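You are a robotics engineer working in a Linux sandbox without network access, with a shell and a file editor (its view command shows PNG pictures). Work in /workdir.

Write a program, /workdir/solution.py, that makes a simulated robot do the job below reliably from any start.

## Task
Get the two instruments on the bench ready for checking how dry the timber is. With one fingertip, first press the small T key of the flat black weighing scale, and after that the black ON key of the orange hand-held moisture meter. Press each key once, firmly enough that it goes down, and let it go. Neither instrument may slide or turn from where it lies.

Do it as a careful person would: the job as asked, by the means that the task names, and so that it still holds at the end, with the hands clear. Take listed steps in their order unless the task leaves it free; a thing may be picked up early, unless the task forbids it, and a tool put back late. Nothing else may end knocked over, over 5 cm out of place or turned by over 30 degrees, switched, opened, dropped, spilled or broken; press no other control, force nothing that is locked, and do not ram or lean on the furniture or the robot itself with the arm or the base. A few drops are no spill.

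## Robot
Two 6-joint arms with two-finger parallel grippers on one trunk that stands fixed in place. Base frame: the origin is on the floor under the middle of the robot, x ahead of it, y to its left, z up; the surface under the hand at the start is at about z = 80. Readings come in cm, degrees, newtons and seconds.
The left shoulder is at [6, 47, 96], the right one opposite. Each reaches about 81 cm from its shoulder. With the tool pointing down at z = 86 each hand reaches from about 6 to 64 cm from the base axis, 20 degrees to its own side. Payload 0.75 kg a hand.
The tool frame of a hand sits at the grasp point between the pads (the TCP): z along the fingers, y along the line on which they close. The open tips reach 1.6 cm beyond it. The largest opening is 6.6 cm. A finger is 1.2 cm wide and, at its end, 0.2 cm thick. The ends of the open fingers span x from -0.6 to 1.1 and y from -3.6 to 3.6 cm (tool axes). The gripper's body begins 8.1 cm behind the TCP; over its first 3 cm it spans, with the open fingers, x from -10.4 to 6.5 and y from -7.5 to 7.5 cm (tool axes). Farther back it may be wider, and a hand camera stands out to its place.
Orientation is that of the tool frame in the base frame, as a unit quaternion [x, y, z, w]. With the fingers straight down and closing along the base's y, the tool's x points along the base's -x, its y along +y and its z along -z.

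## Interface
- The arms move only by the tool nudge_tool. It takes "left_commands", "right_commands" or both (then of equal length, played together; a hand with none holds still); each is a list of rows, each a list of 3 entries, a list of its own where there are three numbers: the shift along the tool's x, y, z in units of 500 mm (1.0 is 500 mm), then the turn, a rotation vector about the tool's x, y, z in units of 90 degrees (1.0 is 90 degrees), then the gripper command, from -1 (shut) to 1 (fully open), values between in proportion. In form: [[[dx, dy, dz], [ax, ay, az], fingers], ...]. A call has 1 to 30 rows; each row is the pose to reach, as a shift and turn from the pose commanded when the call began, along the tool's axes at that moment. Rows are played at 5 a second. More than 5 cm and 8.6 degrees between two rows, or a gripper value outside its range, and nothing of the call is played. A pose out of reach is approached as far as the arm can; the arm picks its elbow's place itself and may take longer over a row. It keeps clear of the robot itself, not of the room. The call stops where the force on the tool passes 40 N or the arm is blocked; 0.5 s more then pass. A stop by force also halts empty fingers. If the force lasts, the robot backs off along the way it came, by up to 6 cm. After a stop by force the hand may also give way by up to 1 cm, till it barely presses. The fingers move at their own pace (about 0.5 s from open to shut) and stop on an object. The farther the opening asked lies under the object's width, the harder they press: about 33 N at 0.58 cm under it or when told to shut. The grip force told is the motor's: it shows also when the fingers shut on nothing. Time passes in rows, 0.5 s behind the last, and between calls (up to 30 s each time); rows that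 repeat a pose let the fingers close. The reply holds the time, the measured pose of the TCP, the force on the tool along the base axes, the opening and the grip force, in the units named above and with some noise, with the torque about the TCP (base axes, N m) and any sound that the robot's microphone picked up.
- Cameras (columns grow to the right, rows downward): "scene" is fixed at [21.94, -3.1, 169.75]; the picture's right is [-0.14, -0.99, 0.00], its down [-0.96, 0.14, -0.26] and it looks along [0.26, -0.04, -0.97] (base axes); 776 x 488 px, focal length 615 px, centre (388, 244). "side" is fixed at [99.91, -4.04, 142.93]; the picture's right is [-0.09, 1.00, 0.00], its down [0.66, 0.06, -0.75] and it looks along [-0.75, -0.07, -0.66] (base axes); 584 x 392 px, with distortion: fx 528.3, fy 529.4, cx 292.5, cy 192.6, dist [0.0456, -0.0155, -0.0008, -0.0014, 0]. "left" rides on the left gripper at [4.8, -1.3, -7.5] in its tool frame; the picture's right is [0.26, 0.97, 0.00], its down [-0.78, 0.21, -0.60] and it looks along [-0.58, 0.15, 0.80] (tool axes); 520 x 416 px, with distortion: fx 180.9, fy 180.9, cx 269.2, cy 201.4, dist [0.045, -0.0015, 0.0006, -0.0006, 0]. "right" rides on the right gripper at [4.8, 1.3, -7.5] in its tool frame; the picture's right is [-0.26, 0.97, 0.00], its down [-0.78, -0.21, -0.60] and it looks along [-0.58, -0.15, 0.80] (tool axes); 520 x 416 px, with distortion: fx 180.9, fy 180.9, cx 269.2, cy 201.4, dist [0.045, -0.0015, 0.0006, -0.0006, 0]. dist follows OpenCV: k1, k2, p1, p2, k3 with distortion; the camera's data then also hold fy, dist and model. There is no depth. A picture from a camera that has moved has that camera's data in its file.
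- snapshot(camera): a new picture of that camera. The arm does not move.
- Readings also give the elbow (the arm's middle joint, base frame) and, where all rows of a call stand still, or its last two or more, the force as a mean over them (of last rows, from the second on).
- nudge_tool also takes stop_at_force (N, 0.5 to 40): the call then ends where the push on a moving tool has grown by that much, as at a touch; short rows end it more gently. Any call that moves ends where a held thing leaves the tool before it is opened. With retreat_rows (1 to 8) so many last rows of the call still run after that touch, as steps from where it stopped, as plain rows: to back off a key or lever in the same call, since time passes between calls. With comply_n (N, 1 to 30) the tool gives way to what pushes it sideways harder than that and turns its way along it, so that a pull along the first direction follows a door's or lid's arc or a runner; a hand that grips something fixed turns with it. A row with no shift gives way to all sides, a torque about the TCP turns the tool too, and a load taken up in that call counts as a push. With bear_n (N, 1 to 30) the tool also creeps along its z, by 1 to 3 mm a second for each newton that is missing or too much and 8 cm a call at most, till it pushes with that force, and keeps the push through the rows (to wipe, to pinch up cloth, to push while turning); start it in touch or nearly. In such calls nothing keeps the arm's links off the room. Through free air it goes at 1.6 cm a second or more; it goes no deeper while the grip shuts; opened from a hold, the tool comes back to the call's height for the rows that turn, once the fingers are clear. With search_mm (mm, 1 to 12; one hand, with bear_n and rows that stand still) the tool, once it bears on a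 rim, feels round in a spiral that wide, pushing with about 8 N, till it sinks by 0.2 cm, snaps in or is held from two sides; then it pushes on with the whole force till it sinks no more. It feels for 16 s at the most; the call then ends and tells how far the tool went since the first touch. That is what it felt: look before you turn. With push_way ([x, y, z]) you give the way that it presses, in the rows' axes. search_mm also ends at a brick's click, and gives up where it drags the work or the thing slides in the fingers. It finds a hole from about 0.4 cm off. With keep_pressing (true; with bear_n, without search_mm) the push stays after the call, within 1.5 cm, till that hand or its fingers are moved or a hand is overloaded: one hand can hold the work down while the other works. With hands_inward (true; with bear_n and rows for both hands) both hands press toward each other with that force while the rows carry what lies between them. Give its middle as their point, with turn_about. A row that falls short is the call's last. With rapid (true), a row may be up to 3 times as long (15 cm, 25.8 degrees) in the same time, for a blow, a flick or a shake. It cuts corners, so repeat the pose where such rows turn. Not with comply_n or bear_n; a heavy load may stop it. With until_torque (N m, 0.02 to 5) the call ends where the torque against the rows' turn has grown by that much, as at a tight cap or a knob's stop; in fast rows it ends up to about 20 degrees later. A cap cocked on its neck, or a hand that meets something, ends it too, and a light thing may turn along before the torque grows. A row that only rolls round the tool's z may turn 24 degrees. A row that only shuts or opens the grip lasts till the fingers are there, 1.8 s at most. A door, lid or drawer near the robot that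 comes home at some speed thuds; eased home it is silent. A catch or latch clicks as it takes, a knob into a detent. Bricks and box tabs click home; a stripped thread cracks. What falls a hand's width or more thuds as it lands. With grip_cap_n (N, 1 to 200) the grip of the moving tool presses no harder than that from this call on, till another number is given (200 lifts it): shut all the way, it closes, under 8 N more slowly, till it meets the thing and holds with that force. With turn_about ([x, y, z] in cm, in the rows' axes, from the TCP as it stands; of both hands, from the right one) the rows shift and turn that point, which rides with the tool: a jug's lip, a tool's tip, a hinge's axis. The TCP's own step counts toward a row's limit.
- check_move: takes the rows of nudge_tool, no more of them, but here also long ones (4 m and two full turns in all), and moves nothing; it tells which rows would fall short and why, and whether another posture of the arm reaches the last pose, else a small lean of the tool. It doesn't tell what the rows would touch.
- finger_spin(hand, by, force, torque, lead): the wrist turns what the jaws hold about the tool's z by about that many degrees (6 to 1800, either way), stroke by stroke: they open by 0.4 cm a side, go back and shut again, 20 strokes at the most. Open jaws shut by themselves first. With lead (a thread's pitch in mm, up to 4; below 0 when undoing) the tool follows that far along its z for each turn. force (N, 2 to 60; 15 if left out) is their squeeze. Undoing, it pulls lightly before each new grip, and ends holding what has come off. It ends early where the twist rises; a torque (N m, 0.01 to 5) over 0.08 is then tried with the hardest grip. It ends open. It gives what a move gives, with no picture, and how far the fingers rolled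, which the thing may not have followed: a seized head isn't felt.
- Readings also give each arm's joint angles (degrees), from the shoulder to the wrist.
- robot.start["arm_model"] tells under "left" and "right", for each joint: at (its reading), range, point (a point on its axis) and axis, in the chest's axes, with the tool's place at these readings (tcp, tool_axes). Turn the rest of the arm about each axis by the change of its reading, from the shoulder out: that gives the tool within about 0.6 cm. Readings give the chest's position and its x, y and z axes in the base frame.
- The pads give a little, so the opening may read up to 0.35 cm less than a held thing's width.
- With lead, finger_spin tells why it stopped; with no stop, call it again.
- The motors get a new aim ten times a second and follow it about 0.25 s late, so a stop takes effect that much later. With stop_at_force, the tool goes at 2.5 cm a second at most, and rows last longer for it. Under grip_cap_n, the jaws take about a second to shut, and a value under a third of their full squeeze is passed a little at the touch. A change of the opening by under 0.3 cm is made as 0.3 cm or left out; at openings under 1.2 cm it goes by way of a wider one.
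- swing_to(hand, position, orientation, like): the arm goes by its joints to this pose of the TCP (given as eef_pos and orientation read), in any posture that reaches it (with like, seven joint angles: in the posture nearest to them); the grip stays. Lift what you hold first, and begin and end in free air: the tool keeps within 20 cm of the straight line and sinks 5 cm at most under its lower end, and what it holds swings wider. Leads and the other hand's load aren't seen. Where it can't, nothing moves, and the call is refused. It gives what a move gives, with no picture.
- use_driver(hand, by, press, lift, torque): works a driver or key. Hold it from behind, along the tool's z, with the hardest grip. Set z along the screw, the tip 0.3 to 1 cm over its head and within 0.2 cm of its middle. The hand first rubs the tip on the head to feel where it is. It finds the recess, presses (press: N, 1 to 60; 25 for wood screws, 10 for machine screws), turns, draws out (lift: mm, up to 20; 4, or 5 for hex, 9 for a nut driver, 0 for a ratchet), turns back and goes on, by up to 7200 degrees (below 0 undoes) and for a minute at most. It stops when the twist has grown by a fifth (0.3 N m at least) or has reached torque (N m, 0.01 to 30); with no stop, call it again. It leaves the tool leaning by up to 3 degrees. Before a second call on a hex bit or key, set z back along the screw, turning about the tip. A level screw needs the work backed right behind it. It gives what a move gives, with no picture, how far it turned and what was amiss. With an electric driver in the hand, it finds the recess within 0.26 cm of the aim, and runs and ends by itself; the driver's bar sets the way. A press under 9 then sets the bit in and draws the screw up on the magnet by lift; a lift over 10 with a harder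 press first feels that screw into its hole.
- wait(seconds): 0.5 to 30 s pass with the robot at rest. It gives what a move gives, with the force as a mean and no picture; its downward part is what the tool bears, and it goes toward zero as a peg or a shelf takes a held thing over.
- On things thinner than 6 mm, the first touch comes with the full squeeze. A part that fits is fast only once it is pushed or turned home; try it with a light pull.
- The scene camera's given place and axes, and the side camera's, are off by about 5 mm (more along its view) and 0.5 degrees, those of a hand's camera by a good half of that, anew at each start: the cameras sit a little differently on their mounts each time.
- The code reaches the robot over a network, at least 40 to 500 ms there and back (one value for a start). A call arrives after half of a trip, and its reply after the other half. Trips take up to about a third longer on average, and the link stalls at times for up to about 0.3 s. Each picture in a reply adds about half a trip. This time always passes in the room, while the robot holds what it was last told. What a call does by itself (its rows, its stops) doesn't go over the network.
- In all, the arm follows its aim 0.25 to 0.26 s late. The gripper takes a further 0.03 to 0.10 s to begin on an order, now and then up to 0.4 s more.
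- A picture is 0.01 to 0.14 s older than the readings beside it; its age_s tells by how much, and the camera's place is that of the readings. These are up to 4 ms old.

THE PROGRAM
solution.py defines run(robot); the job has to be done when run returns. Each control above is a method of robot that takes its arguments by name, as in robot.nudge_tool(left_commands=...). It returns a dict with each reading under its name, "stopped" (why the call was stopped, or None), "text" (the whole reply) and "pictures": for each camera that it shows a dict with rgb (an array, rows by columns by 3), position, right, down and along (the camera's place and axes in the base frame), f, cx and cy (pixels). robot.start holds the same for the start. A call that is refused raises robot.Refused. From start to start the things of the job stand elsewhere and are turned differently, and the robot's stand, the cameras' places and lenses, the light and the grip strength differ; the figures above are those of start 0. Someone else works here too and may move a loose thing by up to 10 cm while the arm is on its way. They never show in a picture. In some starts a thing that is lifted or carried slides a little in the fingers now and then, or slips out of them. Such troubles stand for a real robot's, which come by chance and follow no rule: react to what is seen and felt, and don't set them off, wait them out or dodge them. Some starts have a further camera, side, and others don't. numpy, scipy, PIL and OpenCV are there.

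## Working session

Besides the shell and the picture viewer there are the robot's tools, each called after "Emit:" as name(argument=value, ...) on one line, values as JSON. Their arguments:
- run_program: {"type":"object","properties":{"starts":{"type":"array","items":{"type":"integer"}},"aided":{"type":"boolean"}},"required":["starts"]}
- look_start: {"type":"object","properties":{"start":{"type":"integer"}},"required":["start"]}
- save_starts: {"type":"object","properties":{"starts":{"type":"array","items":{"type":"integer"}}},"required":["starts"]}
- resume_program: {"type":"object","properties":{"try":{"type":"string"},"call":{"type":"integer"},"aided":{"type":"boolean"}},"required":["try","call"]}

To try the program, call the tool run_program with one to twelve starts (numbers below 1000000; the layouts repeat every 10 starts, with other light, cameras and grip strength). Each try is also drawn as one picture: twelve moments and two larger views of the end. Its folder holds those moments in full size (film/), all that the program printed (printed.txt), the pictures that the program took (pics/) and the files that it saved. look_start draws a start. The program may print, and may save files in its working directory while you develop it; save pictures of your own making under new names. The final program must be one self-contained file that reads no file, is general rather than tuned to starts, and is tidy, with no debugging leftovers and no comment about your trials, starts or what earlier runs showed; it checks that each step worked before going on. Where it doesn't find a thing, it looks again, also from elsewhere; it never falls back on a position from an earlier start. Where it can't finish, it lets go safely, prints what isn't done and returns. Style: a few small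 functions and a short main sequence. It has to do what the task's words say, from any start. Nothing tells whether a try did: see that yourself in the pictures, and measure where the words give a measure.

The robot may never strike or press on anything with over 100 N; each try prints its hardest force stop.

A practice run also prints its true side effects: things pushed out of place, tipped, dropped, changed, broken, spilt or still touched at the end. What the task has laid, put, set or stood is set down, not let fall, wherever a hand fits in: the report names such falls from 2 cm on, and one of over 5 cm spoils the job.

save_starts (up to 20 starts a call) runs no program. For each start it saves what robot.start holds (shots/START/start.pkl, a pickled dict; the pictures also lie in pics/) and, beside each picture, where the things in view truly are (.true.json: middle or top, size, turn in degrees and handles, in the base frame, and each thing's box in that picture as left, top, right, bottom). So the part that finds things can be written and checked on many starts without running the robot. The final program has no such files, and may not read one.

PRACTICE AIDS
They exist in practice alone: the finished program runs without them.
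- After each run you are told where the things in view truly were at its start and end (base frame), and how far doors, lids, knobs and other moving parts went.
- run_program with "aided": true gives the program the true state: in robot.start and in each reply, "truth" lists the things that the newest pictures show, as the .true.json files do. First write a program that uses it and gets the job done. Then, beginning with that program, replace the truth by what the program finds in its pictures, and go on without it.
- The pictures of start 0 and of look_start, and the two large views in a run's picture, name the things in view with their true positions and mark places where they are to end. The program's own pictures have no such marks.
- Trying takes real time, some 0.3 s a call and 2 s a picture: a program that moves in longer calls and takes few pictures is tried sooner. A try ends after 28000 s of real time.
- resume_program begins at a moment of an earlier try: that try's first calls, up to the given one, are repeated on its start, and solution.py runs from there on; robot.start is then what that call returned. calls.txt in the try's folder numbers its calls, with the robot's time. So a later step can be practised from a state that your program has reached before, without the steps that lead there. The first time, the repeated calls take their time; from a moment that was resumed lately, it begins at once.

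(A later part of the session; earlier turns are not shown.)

View /workdir/m.png

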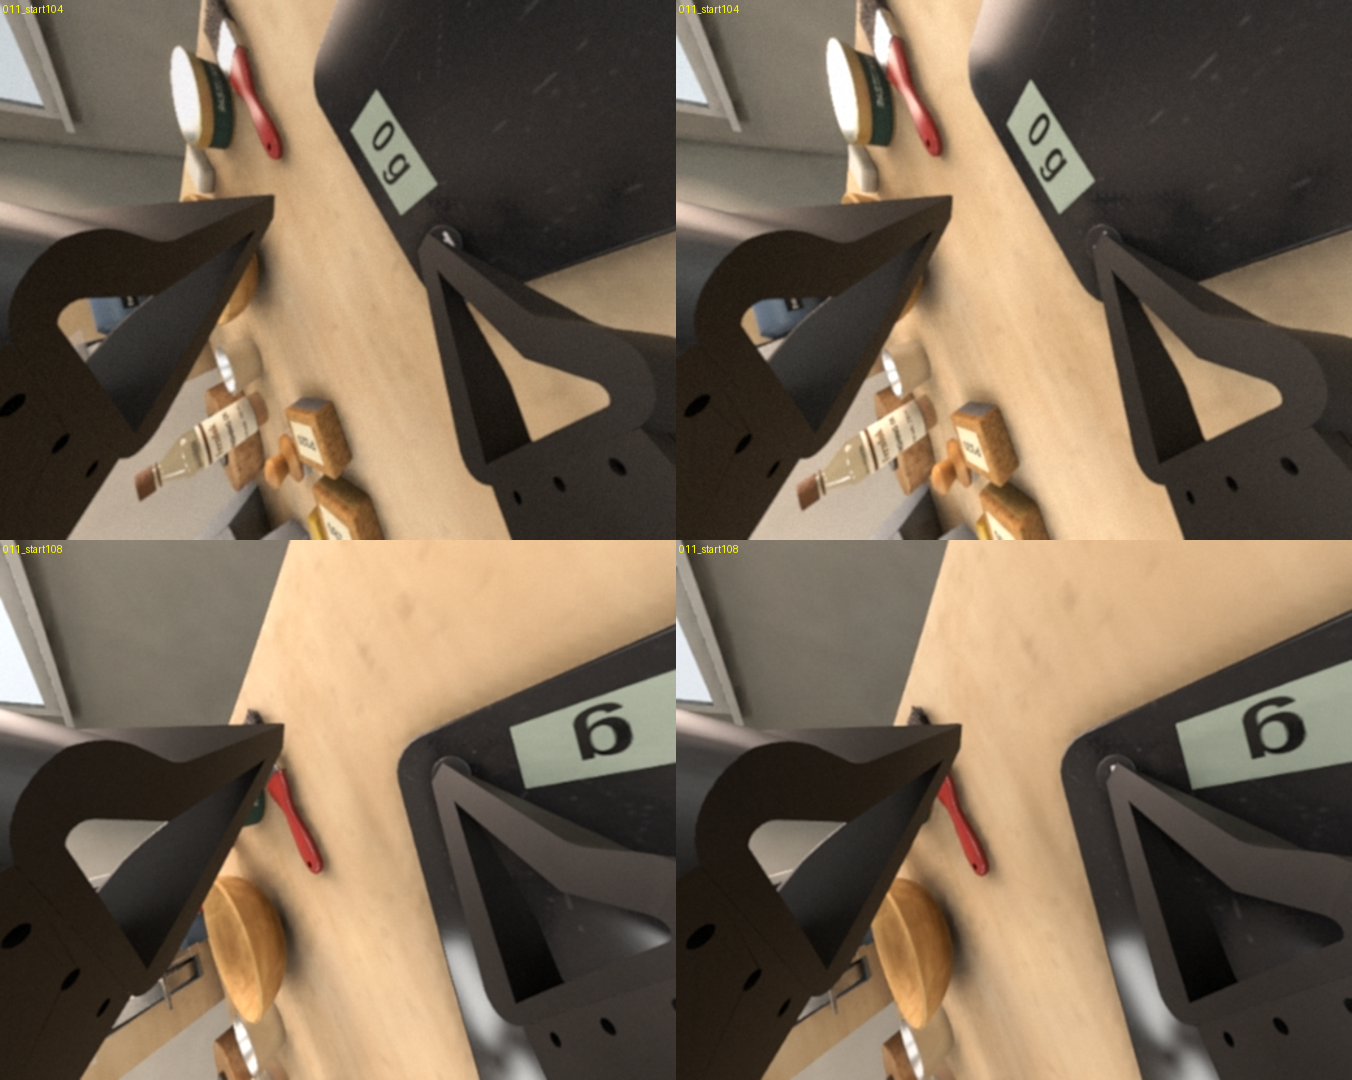

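```bash
cd /workdir && cat dev/main.py
```

```text
"""Presses the scale's T key, then the moisture meter's ON key, with one fingertip.

The fixed cameras give rough places. The hand camera then fits each instrument's outline, key and
display and steers the tip of one open finger over the key. The press and its release turn the
shoulder alone, so that the other joints' friction cannot drag the instrument.
Lengths are in cm, forces in N.
"""
from contextlib import suppress
from dataclasses import dataclass

import cv2
import numpy as np
from scipy.optimize import least_squares
from scipy.spatial.transform import Rotation

UP = np.array([0.0, 0.0, 1.0])
BENCH = np.array([42.0, 0.0, 80.0])    # the middle of the bench top within reach
HAND_DOWN = Rotation.from_quat([0, 1, 0, 0])
WRIST = np.array([0.0, 0.0, -20.0])    # tool axes
EASY_REACH, FULL_REACH = 52.5, 56.2    # shoulder to wrist; a straighter arm is hard to control
JOINT_STIFFNESS = 20000.0              # N cm per radian
STANDOFF, HOVER = 4.0, 0.8             # the fingertip's heights over a key
KEY_TRAVEL = 0.2
SURVEY_HEIGHTS = (9, 12, 8, 10, 13, 9)  # one for each attempt at a key
FIGURES = 0.07                         # the least contrast of figures on the meter's display


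class Trouble(Exception):
    """A step did not work."""


# ---------------------------------------------------------------- shapes
# An edge is a table of rows: point, tangent, and the mix of R, G, B that is
# higher on its left than on its right.

LIGHT, DARK = (0.33, 0.34, 0.33), (-0.33, -0.34, -0.33)
NOT_WOOD, ORANGE, NOT_ORANGE = (-1.0, 0.0, 0.5), (1.0, -1.0, 0.0), (-0.5, 0.0, 0.5)


def edge(corners, colour, spacing, margin=0.0):
    rows = []
    for a, b in zip(np.array(corners[:-1], float), np.array(corners[1:], float)):
        length = np.linalg.norm(b - a)
        span = length - 2 * margin
        count = max(1, round(span / spacing))
        for along in margin + span * (np.arange(count) + 0.5) / count:
            rows.append([*(a + (b - a) * along / length), *((b - a) / length), *colour])
    return np.array(rows)


def box(x0, x1, y0, y1, z, radius=0.0):
    """The corners of a closed, counter-clockwise rectangle with rounded corners."""
    centres = [(x1 - radius, y1 - radius), (x0 + radius, y1 - radius),
               (x0 + radius, y0 + radius), (x1 - radius, y0 + radius)]
    corners = [(x + radius * np.cos(a), y + radius * np.sin(a), z)
               for k, (x, y) in enumerate(centres)
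               for a in np.radians(90 * k + np.linspace(0, 90, 10 if radius else 1))]
    corners = [c for c, after in zip(corners, corners[1:] + corners[:1]) if not np.allclose(c, after)]
    return corners + corners[:1]


@dataclass
class Instrument:
    """How it is pressed, and its look from above, measured from the middle of its key's top."""
    name: str
    key: str
    key_height: float  # over the bench
    lean: float        # of the hand, in degrees: it keeps the other finger off the neighbours
    force: float
    window: tuple      # the part that is searched for: x0, x1, y0, y1
    paint: list        # (corners, RGB), in the order of painting
    edges: dict


def make_scale():
    body, display = box(-14, 3, -2.4, 19.6, -0.44, 2.08), box(-8.53, -2.48, -1.25, 1.2, -0.29)
    stem, bar = box(-0.12, 0.12, -0.5, 0.3, 0), box(-0.4, 0.4, 0.28, 0.48, 0)
    paint = [(body, (42, 40, 42)), (display, (160, 178, 160)), (box(-7, -4.1, -0.6, 0.9, 0), (105, 118, 105)),
             (stem, (235, 235, 235)), (bar, (235, 235, 235))]
    letter = [edge(line, LIGHT, 0.08, 0.1) for line in (stem[1:3], stem[3:], bar[:2])]
    edges = {"key": np.vstack(letter), "display": edge(display, LIGHT, 0.2, 0.15), "body": edge(body, NOT_WOOD, 0.6)}
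    return Instrument("scale", "T", 2.1, 35, 12, (-10.5, 3.3, -2.7, 3.0), paint, edges)


def make_meter():
    body, display = box(-2.26, 8.7, -2.35, 2.35, -0.75, 0.7), box(4.48, 6.29, -1.6, 1.6, -0.18)
    key = box(-0.89, 0.89, -0.89, 0.89, -0.07, 0.89)
    paint = [(box(8, 9.8, -2, 2, 0), (42, 40, 42)), (body, (222, 108, 36)),
             (display, (168, 186, 170)), (key, (70, 70, 75))]
    edges = {"key": edge(key, NOT_ORANGE, 0.2), "display": edge(display, NOT_ORANGE, 0.2, 0.15),
             "body": edge(body[9:30], ORANGE, 0.4)}
    return Instrument("moisture meter", "ON", 2.4, 20, 9, (-3.2, 10.5, -3.6, 3.6), paint, edges)


def make_finger(side):
    """The three edges that outline an open finger's end in its hand's camera (tool axes)."""
    corners = np.array([(1.22, 4.33, -0.4), (0.81, 3.53, 1.6), (0.81, 3.3, 1.6), (-0.17, 3.3, 1.6), (-0.52, 3.3, -0.4)])
    return [edge((corners[k:k + 2] * (1, side, 1))[::side], DARK, 0.1, 0.2) for k in (0, 2, 3)]


SCALE, METER = make_scale(), make_meter()
FINGERS = [make_finger(1), make_finger(-1)]
FINGERTIP = np.array([0.32, 3.53, 1.6])

# ---------------------------------------------------------------- seeing
# An instrument's pose is its key's x, y, z, its yaw, and the small tilt about
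# x and y by which the camera's data are off. A spread is the doubt in each.

ROUGH = np.array([1.0, 1.0, 0.7, 0.1, 0.06, 0.06])
CLOSE = np.array([0.3, 0.3, 0.3, 0.03, 0.02, 0.02])


def project(picture, points):
    axes = np.array([picture["right"], picture["down"], picture["along"]])
    seen = (points - picture["position"]) @ axes.T
    depth = np.maximum(seen[..., 2], 0.3 * np.hypot(seen[..., 0], seen[..., 1]) + 1e-6)
    x, y = seen[..., 0] / depth, seen[..., 1] / depth
    k1, k2, p1, p2, k3 = picture.get("dist", np.zeros(5))
    r2 = x * x + y * y
    gain = 1 + k1 * r2 + k2 * r2 ** 2 + k3 * r2 ** 3
    x, y = (x * gain + 2 * p1 * x * y + p2 * (r2 + 2 * x * x),
            y * gain + 2 * p2 * x * y + p1 * (r2 + 2 * y * y))
    return np.stack([picture["cx"] + picture["f"] * x, picture["cy"] + picture.get("fy", picture["f"]) * y], -1)


def sample(picture, pixels):
    smooth = cv2.GaussianBlur(picture["rgb"].astype(np.float32), (0, 0), 0.6)
    return cv2.remap(smooth, pixels.astype(np.float32), None, cv2.INTER_LINEAR, borderValue=(128, 128, 128))


def in_picture(picture, rows):
    """The pixels of an edge's points, and the unit vectors to their left."""
    pixels = project(picture, rows[:, :3])
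    ahead = project(picture, rows[:, :3] + 0.01 * rows[:, 3:6]) - pixels
    return pixels, ahead[:, ::-1] * (1, -1) / np.linalg.norm(ahead, axis=1, keepdims=True)


def trace(picture, rows, reach):
    """Looks across an edge for its step in colour: where it is, the way across, and if it is clear."""
    pixels, left = in_picture(picture, rows)
    across = np.arange(-reach - 1, reach + 1.01, 0.25)
    level = np.einsum("nsc,nc->ns", sample(picture, pixels[:, None] + across[:, None] * left[:, None]), rows[:, 6:])
    step = level[:, 8:] - level[:, :-8]
    offset = across[4:-4][step.argmax(1)]
    return pixels + offset[:, None] * left, left, (step.max(1) > 12) & (abs(offset) < reach)


def best_shift(picture, rows, axes, slack):
    """The shift along two axes, up to slack, that lays the edges on the strongest steps in colour."""
    steps = np.linspace(-slack, slack, 13)
    shifts = np.array([a * axes[0] + b * axes[1] for a in steps for b in steps])
    pixels, left = project(picture, rows[:, :3] + shifts[:, None]), in_picture(picture, rows)[1]
    step = np.sum((sample(picture, pixels + 2 * left) - sample(picture, pixels - 2 * left)) * rows[:, 6:], -1)
    return shifts[np.clip(step, -40, 40).sum(1).argmax()]


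def fit_edges(picture, place, guess, spread, usable):
    """Moves the edges place(values) onto the picture's; gives the values and which points agree."""
    values = guess
    for reach in (7, 5, 3, 2):
        found, left, clear = trace(picture, place(values), reach)

        def misses(trial):
            return np.sum((project(picture, place(trial)[:, :3]) - found) * left, 1)

        def costs(trial):
            off = misses(trial)[clear & usable] / (reach / 4)
            return np.r_[np.sign(off) * np.sqrt(np.log1p(off ** 2)) / 2, (trial - guess) / spread]

        values = least_squares(costs, values, x_scale=spread, max_nfev=20).x
    return values, clear & (abs(misses(values)) < 1.2)


def mount_error(picture):
    """How far a hand camera (in tool axes) sits from its given place, by its view of the fingertips,
    and the share of their outline that agrees."""
    rows = np.vstack([part for finger in FINGERS for part in finger])
    guess = best_shift(picture, rows, (picture["right"], picture["down"]), 1.0)
    shift, agree = fit_edges(picture, lambda shift: rows + np.r_[shift, np.zeros(6)], guess, np.full(3, 0.5), True)
    return -shift, min(half.mean() for half in np.split(agree, 2))


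def unhidden(picture, pixels):
    """Which of the pixels are in the picture and not behind a finger."""
    size = np.array(picture["rgb"].shape[1::-1])
    free = np.all((pixels > 4) & (pixels < size - 5), -1)
    for finger in picture.get("fingers", []):
        free &= np.any([(pixels - points[0]) @ lefts[0] < -4 for points, lefts in finger], 0)
    return free


def features(rgb):
    red, green, blue = np.moveaxis(rgb.astype(np.float32), -1, 0)
    return np.dstack([green, 3 * (red - green), 2 * (green - blue)])


def template(thing, cell):
    x0, x1, y0, y1 = thing.window
    drawing = np.full((round((y1 - y0) / cell) * 8, round((x1 - x0) / cell) * 8, 3), (200, 172, 135), np.uint8)
    for corners, colour in thing.paint:
        cv2.fillPoly(drawing, [np.int32((np.array(corners)[:, :2] - (x0, y0)) * 8 / cell)], colour)
    return features(cv2.resize(drawing, None, fx=1 / 8, fy=1 / 8, interpolation=cv2.INTER_AREA))


def candidates(picture, thing, centre, radius, cell=0.25):
    """The few poses round centre where a plan view of the picture looks most like the thing."""
    half = round((radius + 11) / cell)
    steps = np.arange(-half, half + 1) * cell
    grid = np.dstack([*np.meshgrid(steps, steps), np.zeros((len(steps),) * 2)])
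    plan, sought = features(sample(picture, project(picture, centre + grid))), template(thing, cell)
    peaks = []
    for yaw in range(0, 360, 6):
        turned = cv2.warpAffine(plan, cv2.getRotationMatrix2D((half, half), yaw, 1), plan.shape[:2],
                                borderMode=cv2.BORDER_REPLICATE)
        _, score, _, (column, row) = cv2.minMaxLoc(cv2.matchTemplate(turned, sought, cv2.TM_CCOEFF_NORMED))
        key = grid[row, column] - (thing.window[0] + cell / 2, thing.window[2] + cell / 2, 0)
        peaks.append((score, *(centre + Rotation.from_euler("z", yaw, True).apply(key)), np.radians(yaw), 0, 0))
    chosen = []
    for _, *pose in sorted(peaks, reverse=True):
        if all(np.linalg.norm(pose[:2] - other[:2]) > 1.5 for other in chosen):
            chosen.append(np.array(pose))
    return chosen[:4]


def placed(picture, rows, pose):
    """An instrument's edge where the camera's data put it; a hand's camera tilts round its fingertip."""
    pivot = picture.get("tip", pose[:3])
    tilt = Rotation.from_rotvec([*pose[4:], 0]).as_matrix()
    turn = tilt @ Rotation.from_rotvec(pose[3] * UP).as_matrix()
    return np.hstack([rows[:, :3] @ turn.T + pivot + tilt @ (pose[:3] - pivot), rows[:, 3:6] @ turn.T, rows[:, 6:]])


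def in_view(picture, rows, part):
    """Which points of an instrument's edges show; of its body, only the far side stands against the bench."""
    far_side = np.sum(np.cross(rows[:, 3:6], UP) * (picture["position"] - rows[:, :3]), 1) < 0
    return unhidden(picture, project(picture, rows[:, :3])) & ((part != "body") | far_side)


def fit_pose(picture, thing, guess, spread, slack=0.0):
    """The thing's pose near guess, and the share of points that agree: of each part, and of all in view."""
    rows = np.vstack(list(thing.edges.values()))
    part = np.array([name for name, points in thing.edges.items() for _ in points])

    def place(pose):
        return placed(picture, rows, pose)

    if slack:
        guess = guess + np.r_[best_shift(picture, place(guess), np.eye(3), slack), 0, 0, 0]
    usable = in_view(picture, place(guess), part)
    pose, agree = fit_edges(picture, place, guess, spread, usable)
    agreed = {name: (agree & usable)[part == name].mean() for name in thing.edges}
    return pose, dict(agreed, in_view=agree[usable].sum() / max(usable.sum(), 20))


def recognise(picture, thing, centre, radius):
    """The thing's pose if the picture shows it round centre, else None."""
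    for guess in candidates(picture, thing, centre, radius):
        pose, agreed = fit_pose(picture, thing, guess, ROUGH)
        if agreed["key"] + agreed["display"] > 1.45:
            return pose
    return None


def figure_contrast(picture, pose):
    """How much darker than their ground the strokes on the meter's display are."""
    lines = np.array([edge([(x, -1.35, -0.18), (x, 1.35, -0.18)], DARK, 0.07) for x in np.arange(4.8, 6.0, 0.07)])
    points = placed(picture, np.vstack(lines), pose)[:, :3].reshape(len(lines), -1, 3)
    grey = sample(picture, project(picture, points)).mean(2)
    strokes = cv2.morphologyEx(grey, cv2.MORPH_BLACKHAT, np.ones((1, 11)))
    return np.percentile(strokes[:, 5:-5], 90) / np.median(grey)


# ---------------------------------------------------------------- the arms


def carried(picture, turn, shift):
    """The picture with its camera's data turned, then shifted."""
    axes = {name: turn.apply(picture[name]) for name in ("right", "down", "along")}
    return {**picture, **axes, "position": turn.apply(picture["position"]) + shift}


def shares(rows):
    """Even shares of a move, about that many, up to what one call takes."""
    count = min(28, 1 + int(rows))
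    return np.arange(1, count + 1) / count


class Arm:
    """One arm with its hand held open; it presses with the finger nearer to the shoulder."""

    def __init__(self, robot, side):
        start = robot.start
        self.robot, self.side, self.sign = robot, side, 1 if side == "right" else -1
        self.shoulder = start["chest position"] + np.dot(start["arm_model"][side]["point"][1], start["chest axes"])
        self.fingertip = FINGERTIP * (1, -self.sign, 1)
        self.read(start)
        self.camera = carried(start["pictures"][side], self.turn.inv(), -self.turn.inv().apply(self.position))
        self.offset, self.trust = np.zeros(3), 0.0

    def read(self, reply):
        self.position = np.array(reply[self.side + "_eef_pos"])
        self.turn = Rotation.from_quat(reply[self.side + "_orientation"])
        self.tip = self.position + self.turn.apply(self.fingertip)
        self.elbow = np.array(reply[self.side + "_elbow"])
        self.hinge = np.cross(UP, self.outward(self.position + self.turn.apply(WRIST)))  # of shoulder and elbow

    def look(self):
        """A picture from the hand, which knows where the fingers are in it."""
        picture = self.robot.snapshot(camera=self.side)["pictures"][self.side]
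        self.camera["rgb"] = np.maximum(self.camera["rgb"], picture["rgb"])  # only the fingers stay dark
        offset, trust = mount_error(self.camera)
        if trust > self.trust:
            self.offset, self.trust = offset, trust
        camera = carried(self.camera, Rotation.identity(), self.offset)
        return {**picture, "position": picture["position"] + self.turn.apply(self.offset), "tip": self.tip,
                "fingers": [[in_picture(camera, part) for part in finger] for finger in FINGERS]}

    def play(self, steps):
        """Plays shifts and rotation vectors (base axes), each from where the hand now is."""
        to_tool = self.turn.inv()
        rows = [[(to_tool.apply(shift) / 50).tolist(), (to_tool.apply(turn) / (np.pi / 2)).tolist(), 1.0]
                for shift, turn in steps]
        reply = self.robot.nudge_tool(**{self.side + "_commands": rows + rows[-1:]})
        self.read(reply)
        if reply["stopped"]:
            raise Trouble(f"the {self.side} arm was stopped ({reply['stopped']})")

    def move(self, position, turn):
        shift, rotation = position - self.position, (turn * self.turn.inv()).as_rotvec()
        rows = max(np.linalg.norm(shift) / 3, np.degrees(np.linalg.norm(rotation)) / 6)
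        self.play([(shift * share, rotation * share) for share in shares(rows)])

    def radius(self, point):
        return np.linalg.norm((point - self.shoulder)[:2])

    def outward(self, point):
        return np.r_[(point - self.shoulder)[:2], 0] / self.radius(point)

    def arc(self, point, drop):
        """Where a turn of the shoulder that lowers the point by drop takes it."""
        return self.shoulder + Rotation.from_rotvec(self.hinge * drop / self.radius(point)).apply(point - self.shoulder)

    def flex(self, slew, dip, bend, rows):
        """Turns the arm's base, its shoulder and its elbow by these angles; the wrist stays as it is."""
        steps = []
        for share in shares(rows):
            fore = Rotation.from_rotvec(self.hinge * bend * share)
            upper = Rotation.from_rotvec(UP * slew * share) * Rotation.from_rotvec(self.hinge * dip * share)
            lever = upper.apply(self.elbow - self.shoulder + fore.apply(self.position - self.elbow))
            steps.append((self.shoulder + lever - self.position, (upper * fore).as_rotvec()))
        self.play(steps)

    def swing(self, drop, step, load=0.0):
        """Lowers the fingertip by drop (or lifts it) with the shoulder; the elbow braces for the load."""
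        bend = load * (self.radius(self.tip) - self.radius(self.elbow)) / JOINT_STIFFNESS
        self.flex(0, drop / self.radius(self.tip), bend, abs(drop) / step)

    def steer(self, key):
        """Moves the fingertip onto the key's arc. The shoulder stays: reversed, it would let the hand sag."""
        have, want = np.linalg.norm(self.tip - self.shoulder), np.linalg.norm(key - self.shoulder)
        gain = np.cross(self.hinge, self.tip - self.elbow) @ (self.tip - self.shoulder) / have
        self.flex(np.cross(self.outward(self.tip), self.outward(key))[2], 0, (want - have) / gain, 2)

    def rise(self):
        """Swings the fingertip up until it is well over the things on the bench."""
        for _ in range(4):
            lacking = BENCH[2] + 8 - self.tip[2]
            if lacking > 0:
                with suppress(Trouble):
                    self.swing(-lacking - 2 - 20 * self.give(), 1.0)

    def park(self):
        """Lifts the hand and takes it to the side, out of the fixed cameras' way."""
        home = self.shoulder + (24, 2 * self.sign, 10)
        for _ in range(3):
            if np.linalg.norm(self.position - home) > 4:
                self.rise()
                with suppress(Trouble):
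                    self.move(home, HAND_DOWN)

    def give(self):
        """How far the command must lie under the fingertip for each newton of push."""
        return self.radius(self.tip) ** 2 / JOINT_STIFFNESS

    def attitude(self, thing, key):
        """The hand's orientation for a key, and the distance from shoulder to wrist that it takes."""
        out = self.outward(key)
        options = []
        for lean in range(15, 52):
            sin, cos = np.sin(np.radians(lean)), np.cos(np.radians(lean))
            along, across = out * sin - UP * cos, self.sign * (out * cos + UP * sin)
            turn = Rotation.from_matrix(np.column_stack([np.cross(across, along), across, along]))
            reach = np.linalg.norm(key + turn.apply(WRIST - self.fingertip) - self.shoulder)
            options.append((abs(lean - thing.lean) + 20 * max(0, reach - EASY_REACH, 33 - reach), turn, reach))
        return min(options, key=lambda option: option[0])[1:]


# ---------------------------------------------------------------- the job


def withdraw(arms):
    for arm in arms:
        arm.park()


def views(robot, arms):
    """Pictures of the bench, from one camera and place after another."""
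    withdraw(arms)
    for x, y in ((32, 14), (42, 18), (22, 18)):
        for camera in ("scene", "side"):
            if camera in robot.start["pictures"]:
                yield robot.snapshot(camera=camera)["pictures"][camera]
        for arm in arms:
            arm.move(np.array([x, -arm.sign * y, BENCH[2] + 24]), HAND_DOWN)
            picture = arm.look()
            arm.park()
            yield picture


def locate(robot, arms, thing):
    """The first picture of the bench that shows the thing, and its rough pose."""
    for picture in views(robot, arms):
        pose = recognise(picture, thing, BENCH + thing.key_height * UP, 32)
        if pose is not None:
            return picture, pose
    raise Trouble(f"the {thing.name} is not to be seen")


def survey(arm, thing, pose, height):
    """A picture from close by, with the thing's key and display clear of the fingers, and its pose."""
    turn, _ = arm.attitude(thing, pose[:3])
    middle = pose[:3] + np.mean(thing.window[:2]) * np.array([np.cos(pose[3]), np.sin(pose[3]), 0])
    arm.move(middle + height * (UP - 0.7 * arm.outward(middle)) - turn.apply(arm.fingertip + (2, 0, 0)), turn)
    picture = arm.look()
    pose = recognise(picture, thing, pose[:3], 10)
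    if pose is None:
        raise Trouble(f"the {thing.name} is not where it was seen")
    return picture, pose


def follow(picture, thing, pose, slack=0.0):
    """The thing's pose in a new picture from the hand."""
    pose, agreed = fit_pose(picture, thing, pose, CLOSE, slack)
    if agreed["in_view"] < 0.5:
        raise Trouble(f"the {thing.name} is no longer where it was")
    return pose


def aim_error(arm, key):
    """How far from the key's middle the fingertip would come down."""
    return np.linalg.norm((arm.arc(arm.tip, arm.tip[2] - key[2]) - key)[:2])


def stand_off(arm, thing, pose):
    """Brings the fingertip over the key, but aside enough to leave it in view."""
    turn, reach = arm.attitude(thing, pose[:3])
    if reach > FULL_REACH + 0.5:
        raise Trouble(f"the {thing.key} key is too far for the {arm.side} arm")
    for share in (0.55, 1):
        goal = arm.arc(pose[:3], -STANDOFF) - turn.apply((1.2, 0, 0))
        arm.move(arm.tip + share * (goal - arm.tip) - turn.apply(arm.fingertip), turn)
        pose = follow(arm.look(), thing, pose, slack=1.2)
    return pose


def hover(arm, thing, pose):
    """Steers the fingertip onto the arc that leads to the key, and down it to just over the key."""
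    if arm.trust < 0.6:
        raise Trouble("the hand's camera cannot make out the fingertips")
    for _ in range(16):
        height, error = arm.tip[2] - pose[2], aim_error(arm, pose[:3])
        if error < (0.2 if height > 2 else 0.35):
            if height < HOVER + 0.3:
                return pose
            arm.swing(height - HOVER, 0.5)
        elif height > 1.2 + 2.5 * error:
            arm.steer(pose[:3])
        else:
            arm.swing(-3, 1.0)
        pose = follow(arm.look(), thing, pose)
    raise Trouble(f"the fingertip could not be set over the {thing.key} key")


def line_up(robot, arms, thing, pose):
    """Sets the first arm's fingertip just over the key, looking for the thing anew where that fails.
    The arms change places only if the first cannot do it and the other is nearer."""
    for attempt, height in enumerate(SURVEY_HEIGHTS):
        try:
            if attempt:
                _, pose = locate(robot, arms, thing)
            if attempt >= 3 or arms[0].attitude(thing, pose[:3])[1] > FULL_REACH:
                arms.sort(key=lambda arm: arm.radius(pose[:3]))
                arms[1].park()
            _, pose = survey(arms[0], thing, pose, height)
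            return hover(arms[0], thing, stand_off(arms[0], thing, pose))
        except Trouble as trouble:
            print(f"Looking again: {trouble}.")
    raise Trouble(f"no fingertip could be set over the {thing.key} key")


def bear_down(arm, depth, force):
    """Swings down by depth and on until the fingertip pushes with that force; gives the push felt."""
    height, asked, felt = arm.tip[2], 0.0, 0.0
    for gap in (depth, 0.1, 0.1):
        drop = gap + (force - felt) * arm.give()
        try:
            arm.swing(drop, 0.4, force - felt)
        except Trouble:  # a stop by force: it pushes hard enough
            return force
        asked += drop
        felt = (asked - (height - arm.tip[2])) / arm.give()
        if felt > 0.75 * force:
            break
    return felt


def press(arm, thing, pose, force):
    """Presses the key and lets it go; tells if the fingertip was seen and felt to bear on it."""
    felt = bear_down(arm, arm.tip[2] - pose[2] + KEY_TRAVEL, force)
    picture = arm.look()
    arm.rise()
    pose, agreed = fit_pose(picture, thing, pose, CLOSE)
    off = picture["tip"] - pose[:3]
    print(f"{thing.key} key: pushed with about {felt:.0f} N, {np.hypot(*off[:2]):.1f} cm from its middle.")
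    return felt > 0.5 * force and agreed["in_view"] > 0.3 and np.hypot(*off[:2]) < 1.1 and abs(off[2]) < 0.8


def meter_is_on(robot, arms, pose):
    """Whether the meter's display shows figures; glare may hide them, so it takes several views to say no."""
    for height in SURVEY_HEIGHTS[:2]:
        with suppress(Trouble):
            if figure_contrast(*survey(arms[0], METER, pose, height)) > FIGURES:
                return True
    return figure_contrast(*locate(robot, arms, METER)) > FIGURES


def operate(robot, arms, thing, pose):
    """Presses the thing's key once; a further, harder press follows only one that did not take."""
    for force in thing.force * np.array([1.0, 1.5, 2.2]):
        pose = line_up(robot, arms, thing, pose)
        pressed = press(arms[0], thing, pose, force)
        if meter_is_on(robot, arms, pose) if thing is METER else pressed:
            return
    raise Trouble(f"the {thing.key} key did not take the press")


def run(robot):
    arms, todo = [Arm(robot, "left"), Arm(robot, "right")], [SCALE, METER]
    try:
        scale, meter = (locate(robot, arms, thing)[1] for thing in todo)
        arms.sort(key=lambda arm: max(arm.radius(scale[:3]), arm.radius(meter[:3]) + 4))  # the meter is the lighter
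        for pose in (scale, meter):
            operate(robot, arms, todo[0], pose)
            todo.pop(0)
        print("Done: both keys pressed, and the meter is on.")
    except (Trouble, robot.Refused) as trouble:
        print(f"Not done: {' and '.join(f'the {thing.key} key of the {thing.name}' for thing in todo)} ({trouble}).")
    withdraw(arms)
```

```bash
cd /workdir && cat dev/spy.py && cat dev/sm.py && cat dev/jt.py && ls && ls runs
```

```text
# ---- development harness
import pickle, time, traceback
LOG=[];OUT=[]
np.set_printoptions(precision=2,suppress=True,linewidth=200)
class Spy:
    def __init__(s,robot):
        s.r=robot;s.start=robot.start;s.Refused=robot.Refused;LOG.append(('start',robot.start))
    def nudge_tool(s,**k):
        r=s.r.nudge_tool(**k);LOG.append(('move',r));h=list(k)[0][:-9]
        import sys
        f=sys._getframe(1);names=[]
        while f and len(names)<4: f=f.f_back;names.append(f.f_code.co_name)
        F=np.array(r[h+'_wrist_force'])
        OUT.append('%5.1f %s %s n=%d p %s F %s |F| %.0f w %.2f J %s %s %s'%(r['time_s'],h[0],'<'.join([n for n in names if n!="flex"][:2]),len(k[h+'_commands']),np.array(r[h+'_eef_pos']),F,np.linalg.norm(F),r[h+'_grip_width'],[r[h+'_joint angles'][i] for i in (1,3,5)],r['stopped'] or '',[(t['now'],t['centre'][:2]) for t in r.get('truth') or [] if t['name'] in('kitchen scale tare button','meter power button')]))
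        return r
    def snapshot(s,camera):
        r=s.r.snapshot(camera=camera);LOG.append(('snap_'+camera,r));return r
_fit=fit_pose
def fit_pose(picture,thing,guess,spread,slack=0.0):
    pose,sh=_fit(picture,thing,guess,spread,slack)
    LOG.append(('fit',dict(picture=picture,thing=thing.name,guess=guess,spread=spread,slack=slack,pose=pose,shares=sh)))
    OUT.append('        fit[%d] %s pose %s yaw %.1f tilt %s d %s tip-key %s %s'%(len(LOG)-1,thing.key,pose[:3],np.degrees(pose[3]),np.degrees(pose[4:]).round(1),(pose-guess)[:3],picture['tip']-pose[:3] if 'tip' in picture else '',' '.join('%.2f'%v for v in sh.values())))
    return pose,sh
_aim=aim_error
def aim_error(arm,key):
    e=_aim(arm,key);OUT.append('        aim %.2f'%e);return e
_fc=figure_contrast
def figure_contrast(p,q):
    e=_fc(p,q);OUT.append('        contrast %.3f'%e);return e
_me=mount_error
def mount_error(p):
    e=_me(p);OUT.append('        mount %s %.2f'%e);return e
_run=run
def run(robot):
    try: _run(Spy(robot))
    except Exception: print(traceback.format_exc()[-600:])
    pickle.dump(LOG,open('log.pkl','wb'));open('steps.txt','w').write('\n'.join(OUT)+'\n');LOG.clear();OUT.clear()
import sys,glob,re,pickle,numpy as np
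for run in sorted(sum([glob.glob('runs/%s_*'%a) for a in sys.argv[1:]],[]),key=lambda r:(r[:8],int(r.split('start')[1]))):
    try: L=open(run+'/steps.txt').read().split('\n')
    except FileNotFoundError: continue
    mv=[l for l in L if l.strip() and not l.startswith('        ')]
    F=max(float(re.search(r'\|F\| (\d+)',l).group(1)) for l in mv)
    fits=[l.split() for l in L if 'fit[' in l]
    inv=min(float(f[-1]) for f in fits)
    mo=[float(l.split()[-1]) for l in L if 'mount' in l]
    print(run[5:],'hand',mv[-1].split()[1],'maxF %.0f'%F,'stops',sum('stopped' in l for l in mv),'min in_view %.2f'%inv,'mount first %.2f max %.2f last %.2f'%(mo[0],max(mo),mo[-1]),'steer',sum('steer' in l for l in mv),'contrast',[l.split()[-1] for l in L if 'contrast' in l],'aims',' '.join(l.split()[-1] for l in L if 'aim' in l))
import sys,pickle,numpy as np
from scipy.spatial.transform import Rotation as Rot
np.set_printoptions(precision=2,suppress=True,linewidth=200)
def table(run,last=99):
    L=pickle.load(open(run+'/log.pkl','rb'))
    names=[l.split() for l in open(run+'/steps.txt') if not l.startswith('        ') and l.strip()]
    M=[r for t,r in L if t=='move'];out=[]
    for n,r in zip(names,M):
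        h={'l':'left','r':'right'}[n[1]];sg=1 if h=='right' else -1
        p=np.array(r[h+'_eef_pos']);R=Rot.from_quat(r[h+'_orientation']);S=np.array([6,-47*sg,96.]);E=np.array(r[h+'_elbow']);W=p+R.apply([0,0,-20])
        v=np.cross([0,0,1],W-S);v/=np.linalg.norm(v);u=np.cross(v,[0,0,1])
        F=np.array(r.get(h+'_mean force',r[h+'_wrist_force']));T=np.array(r[h+'_torque'])
        tq=lambda c,a:(T+np.cross((p-c)/100,F))@a
        tip=p+R.apply([.32,-sg*3.53,1.6]);J=r[h+'_joint angles']
        m=[t['centre'][:2] for t in r.get('truth') or [] if t['name']=='meter power button']
        out.append('%-18s yaw %5.1f sh %5.1f el %5.1f wr %5.1f | J %6.1f %5.1f %5.1f %5.1f | dist %.2f lat %.2f z %.2f |F| %.0f %s'%(n[2],tq(S,np.array([0,0,1.])),tq(S,v),tq(E,v),tq(W,v),J[0],J[1],J[3],J[5],np.linalg.norm(tip-S),np.arctan2(*(tip-S)[1::-1])*np.hypot(*(tip-S)[:2]),tip[2],np.linalg.norm(F),m))
    print(run);print('\n'.join(out[-last:]))
if __name__=='__main__':
    for run in sys.argv[2:]: table(run,int(sys.argv[1]))
dev
m.png
m_hand.png
m_keys.png
m_scene_00.png
m_scene_01.png
m_scene_10.png
m_scene_11.png
pics
runs
shots
solution.py
start0
summ.py
002_start0
003_start0
004_start0
004_start5
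004_start8
005_start0
005_start14
005_start29
006_start10
006_start29
006_start38
006_start44
007_start0
007_start3
007_start8
008_start0
008_start3
008_start8
008_start9
009_start0
009_start3
009_start8
009_start9
010_start0
010_start3
010_start8
010_start9
011_start100
011_start101
011_start102
011_start103
011_start104
011_start105
011_start106
011_start107
011_start108
011_start109
```

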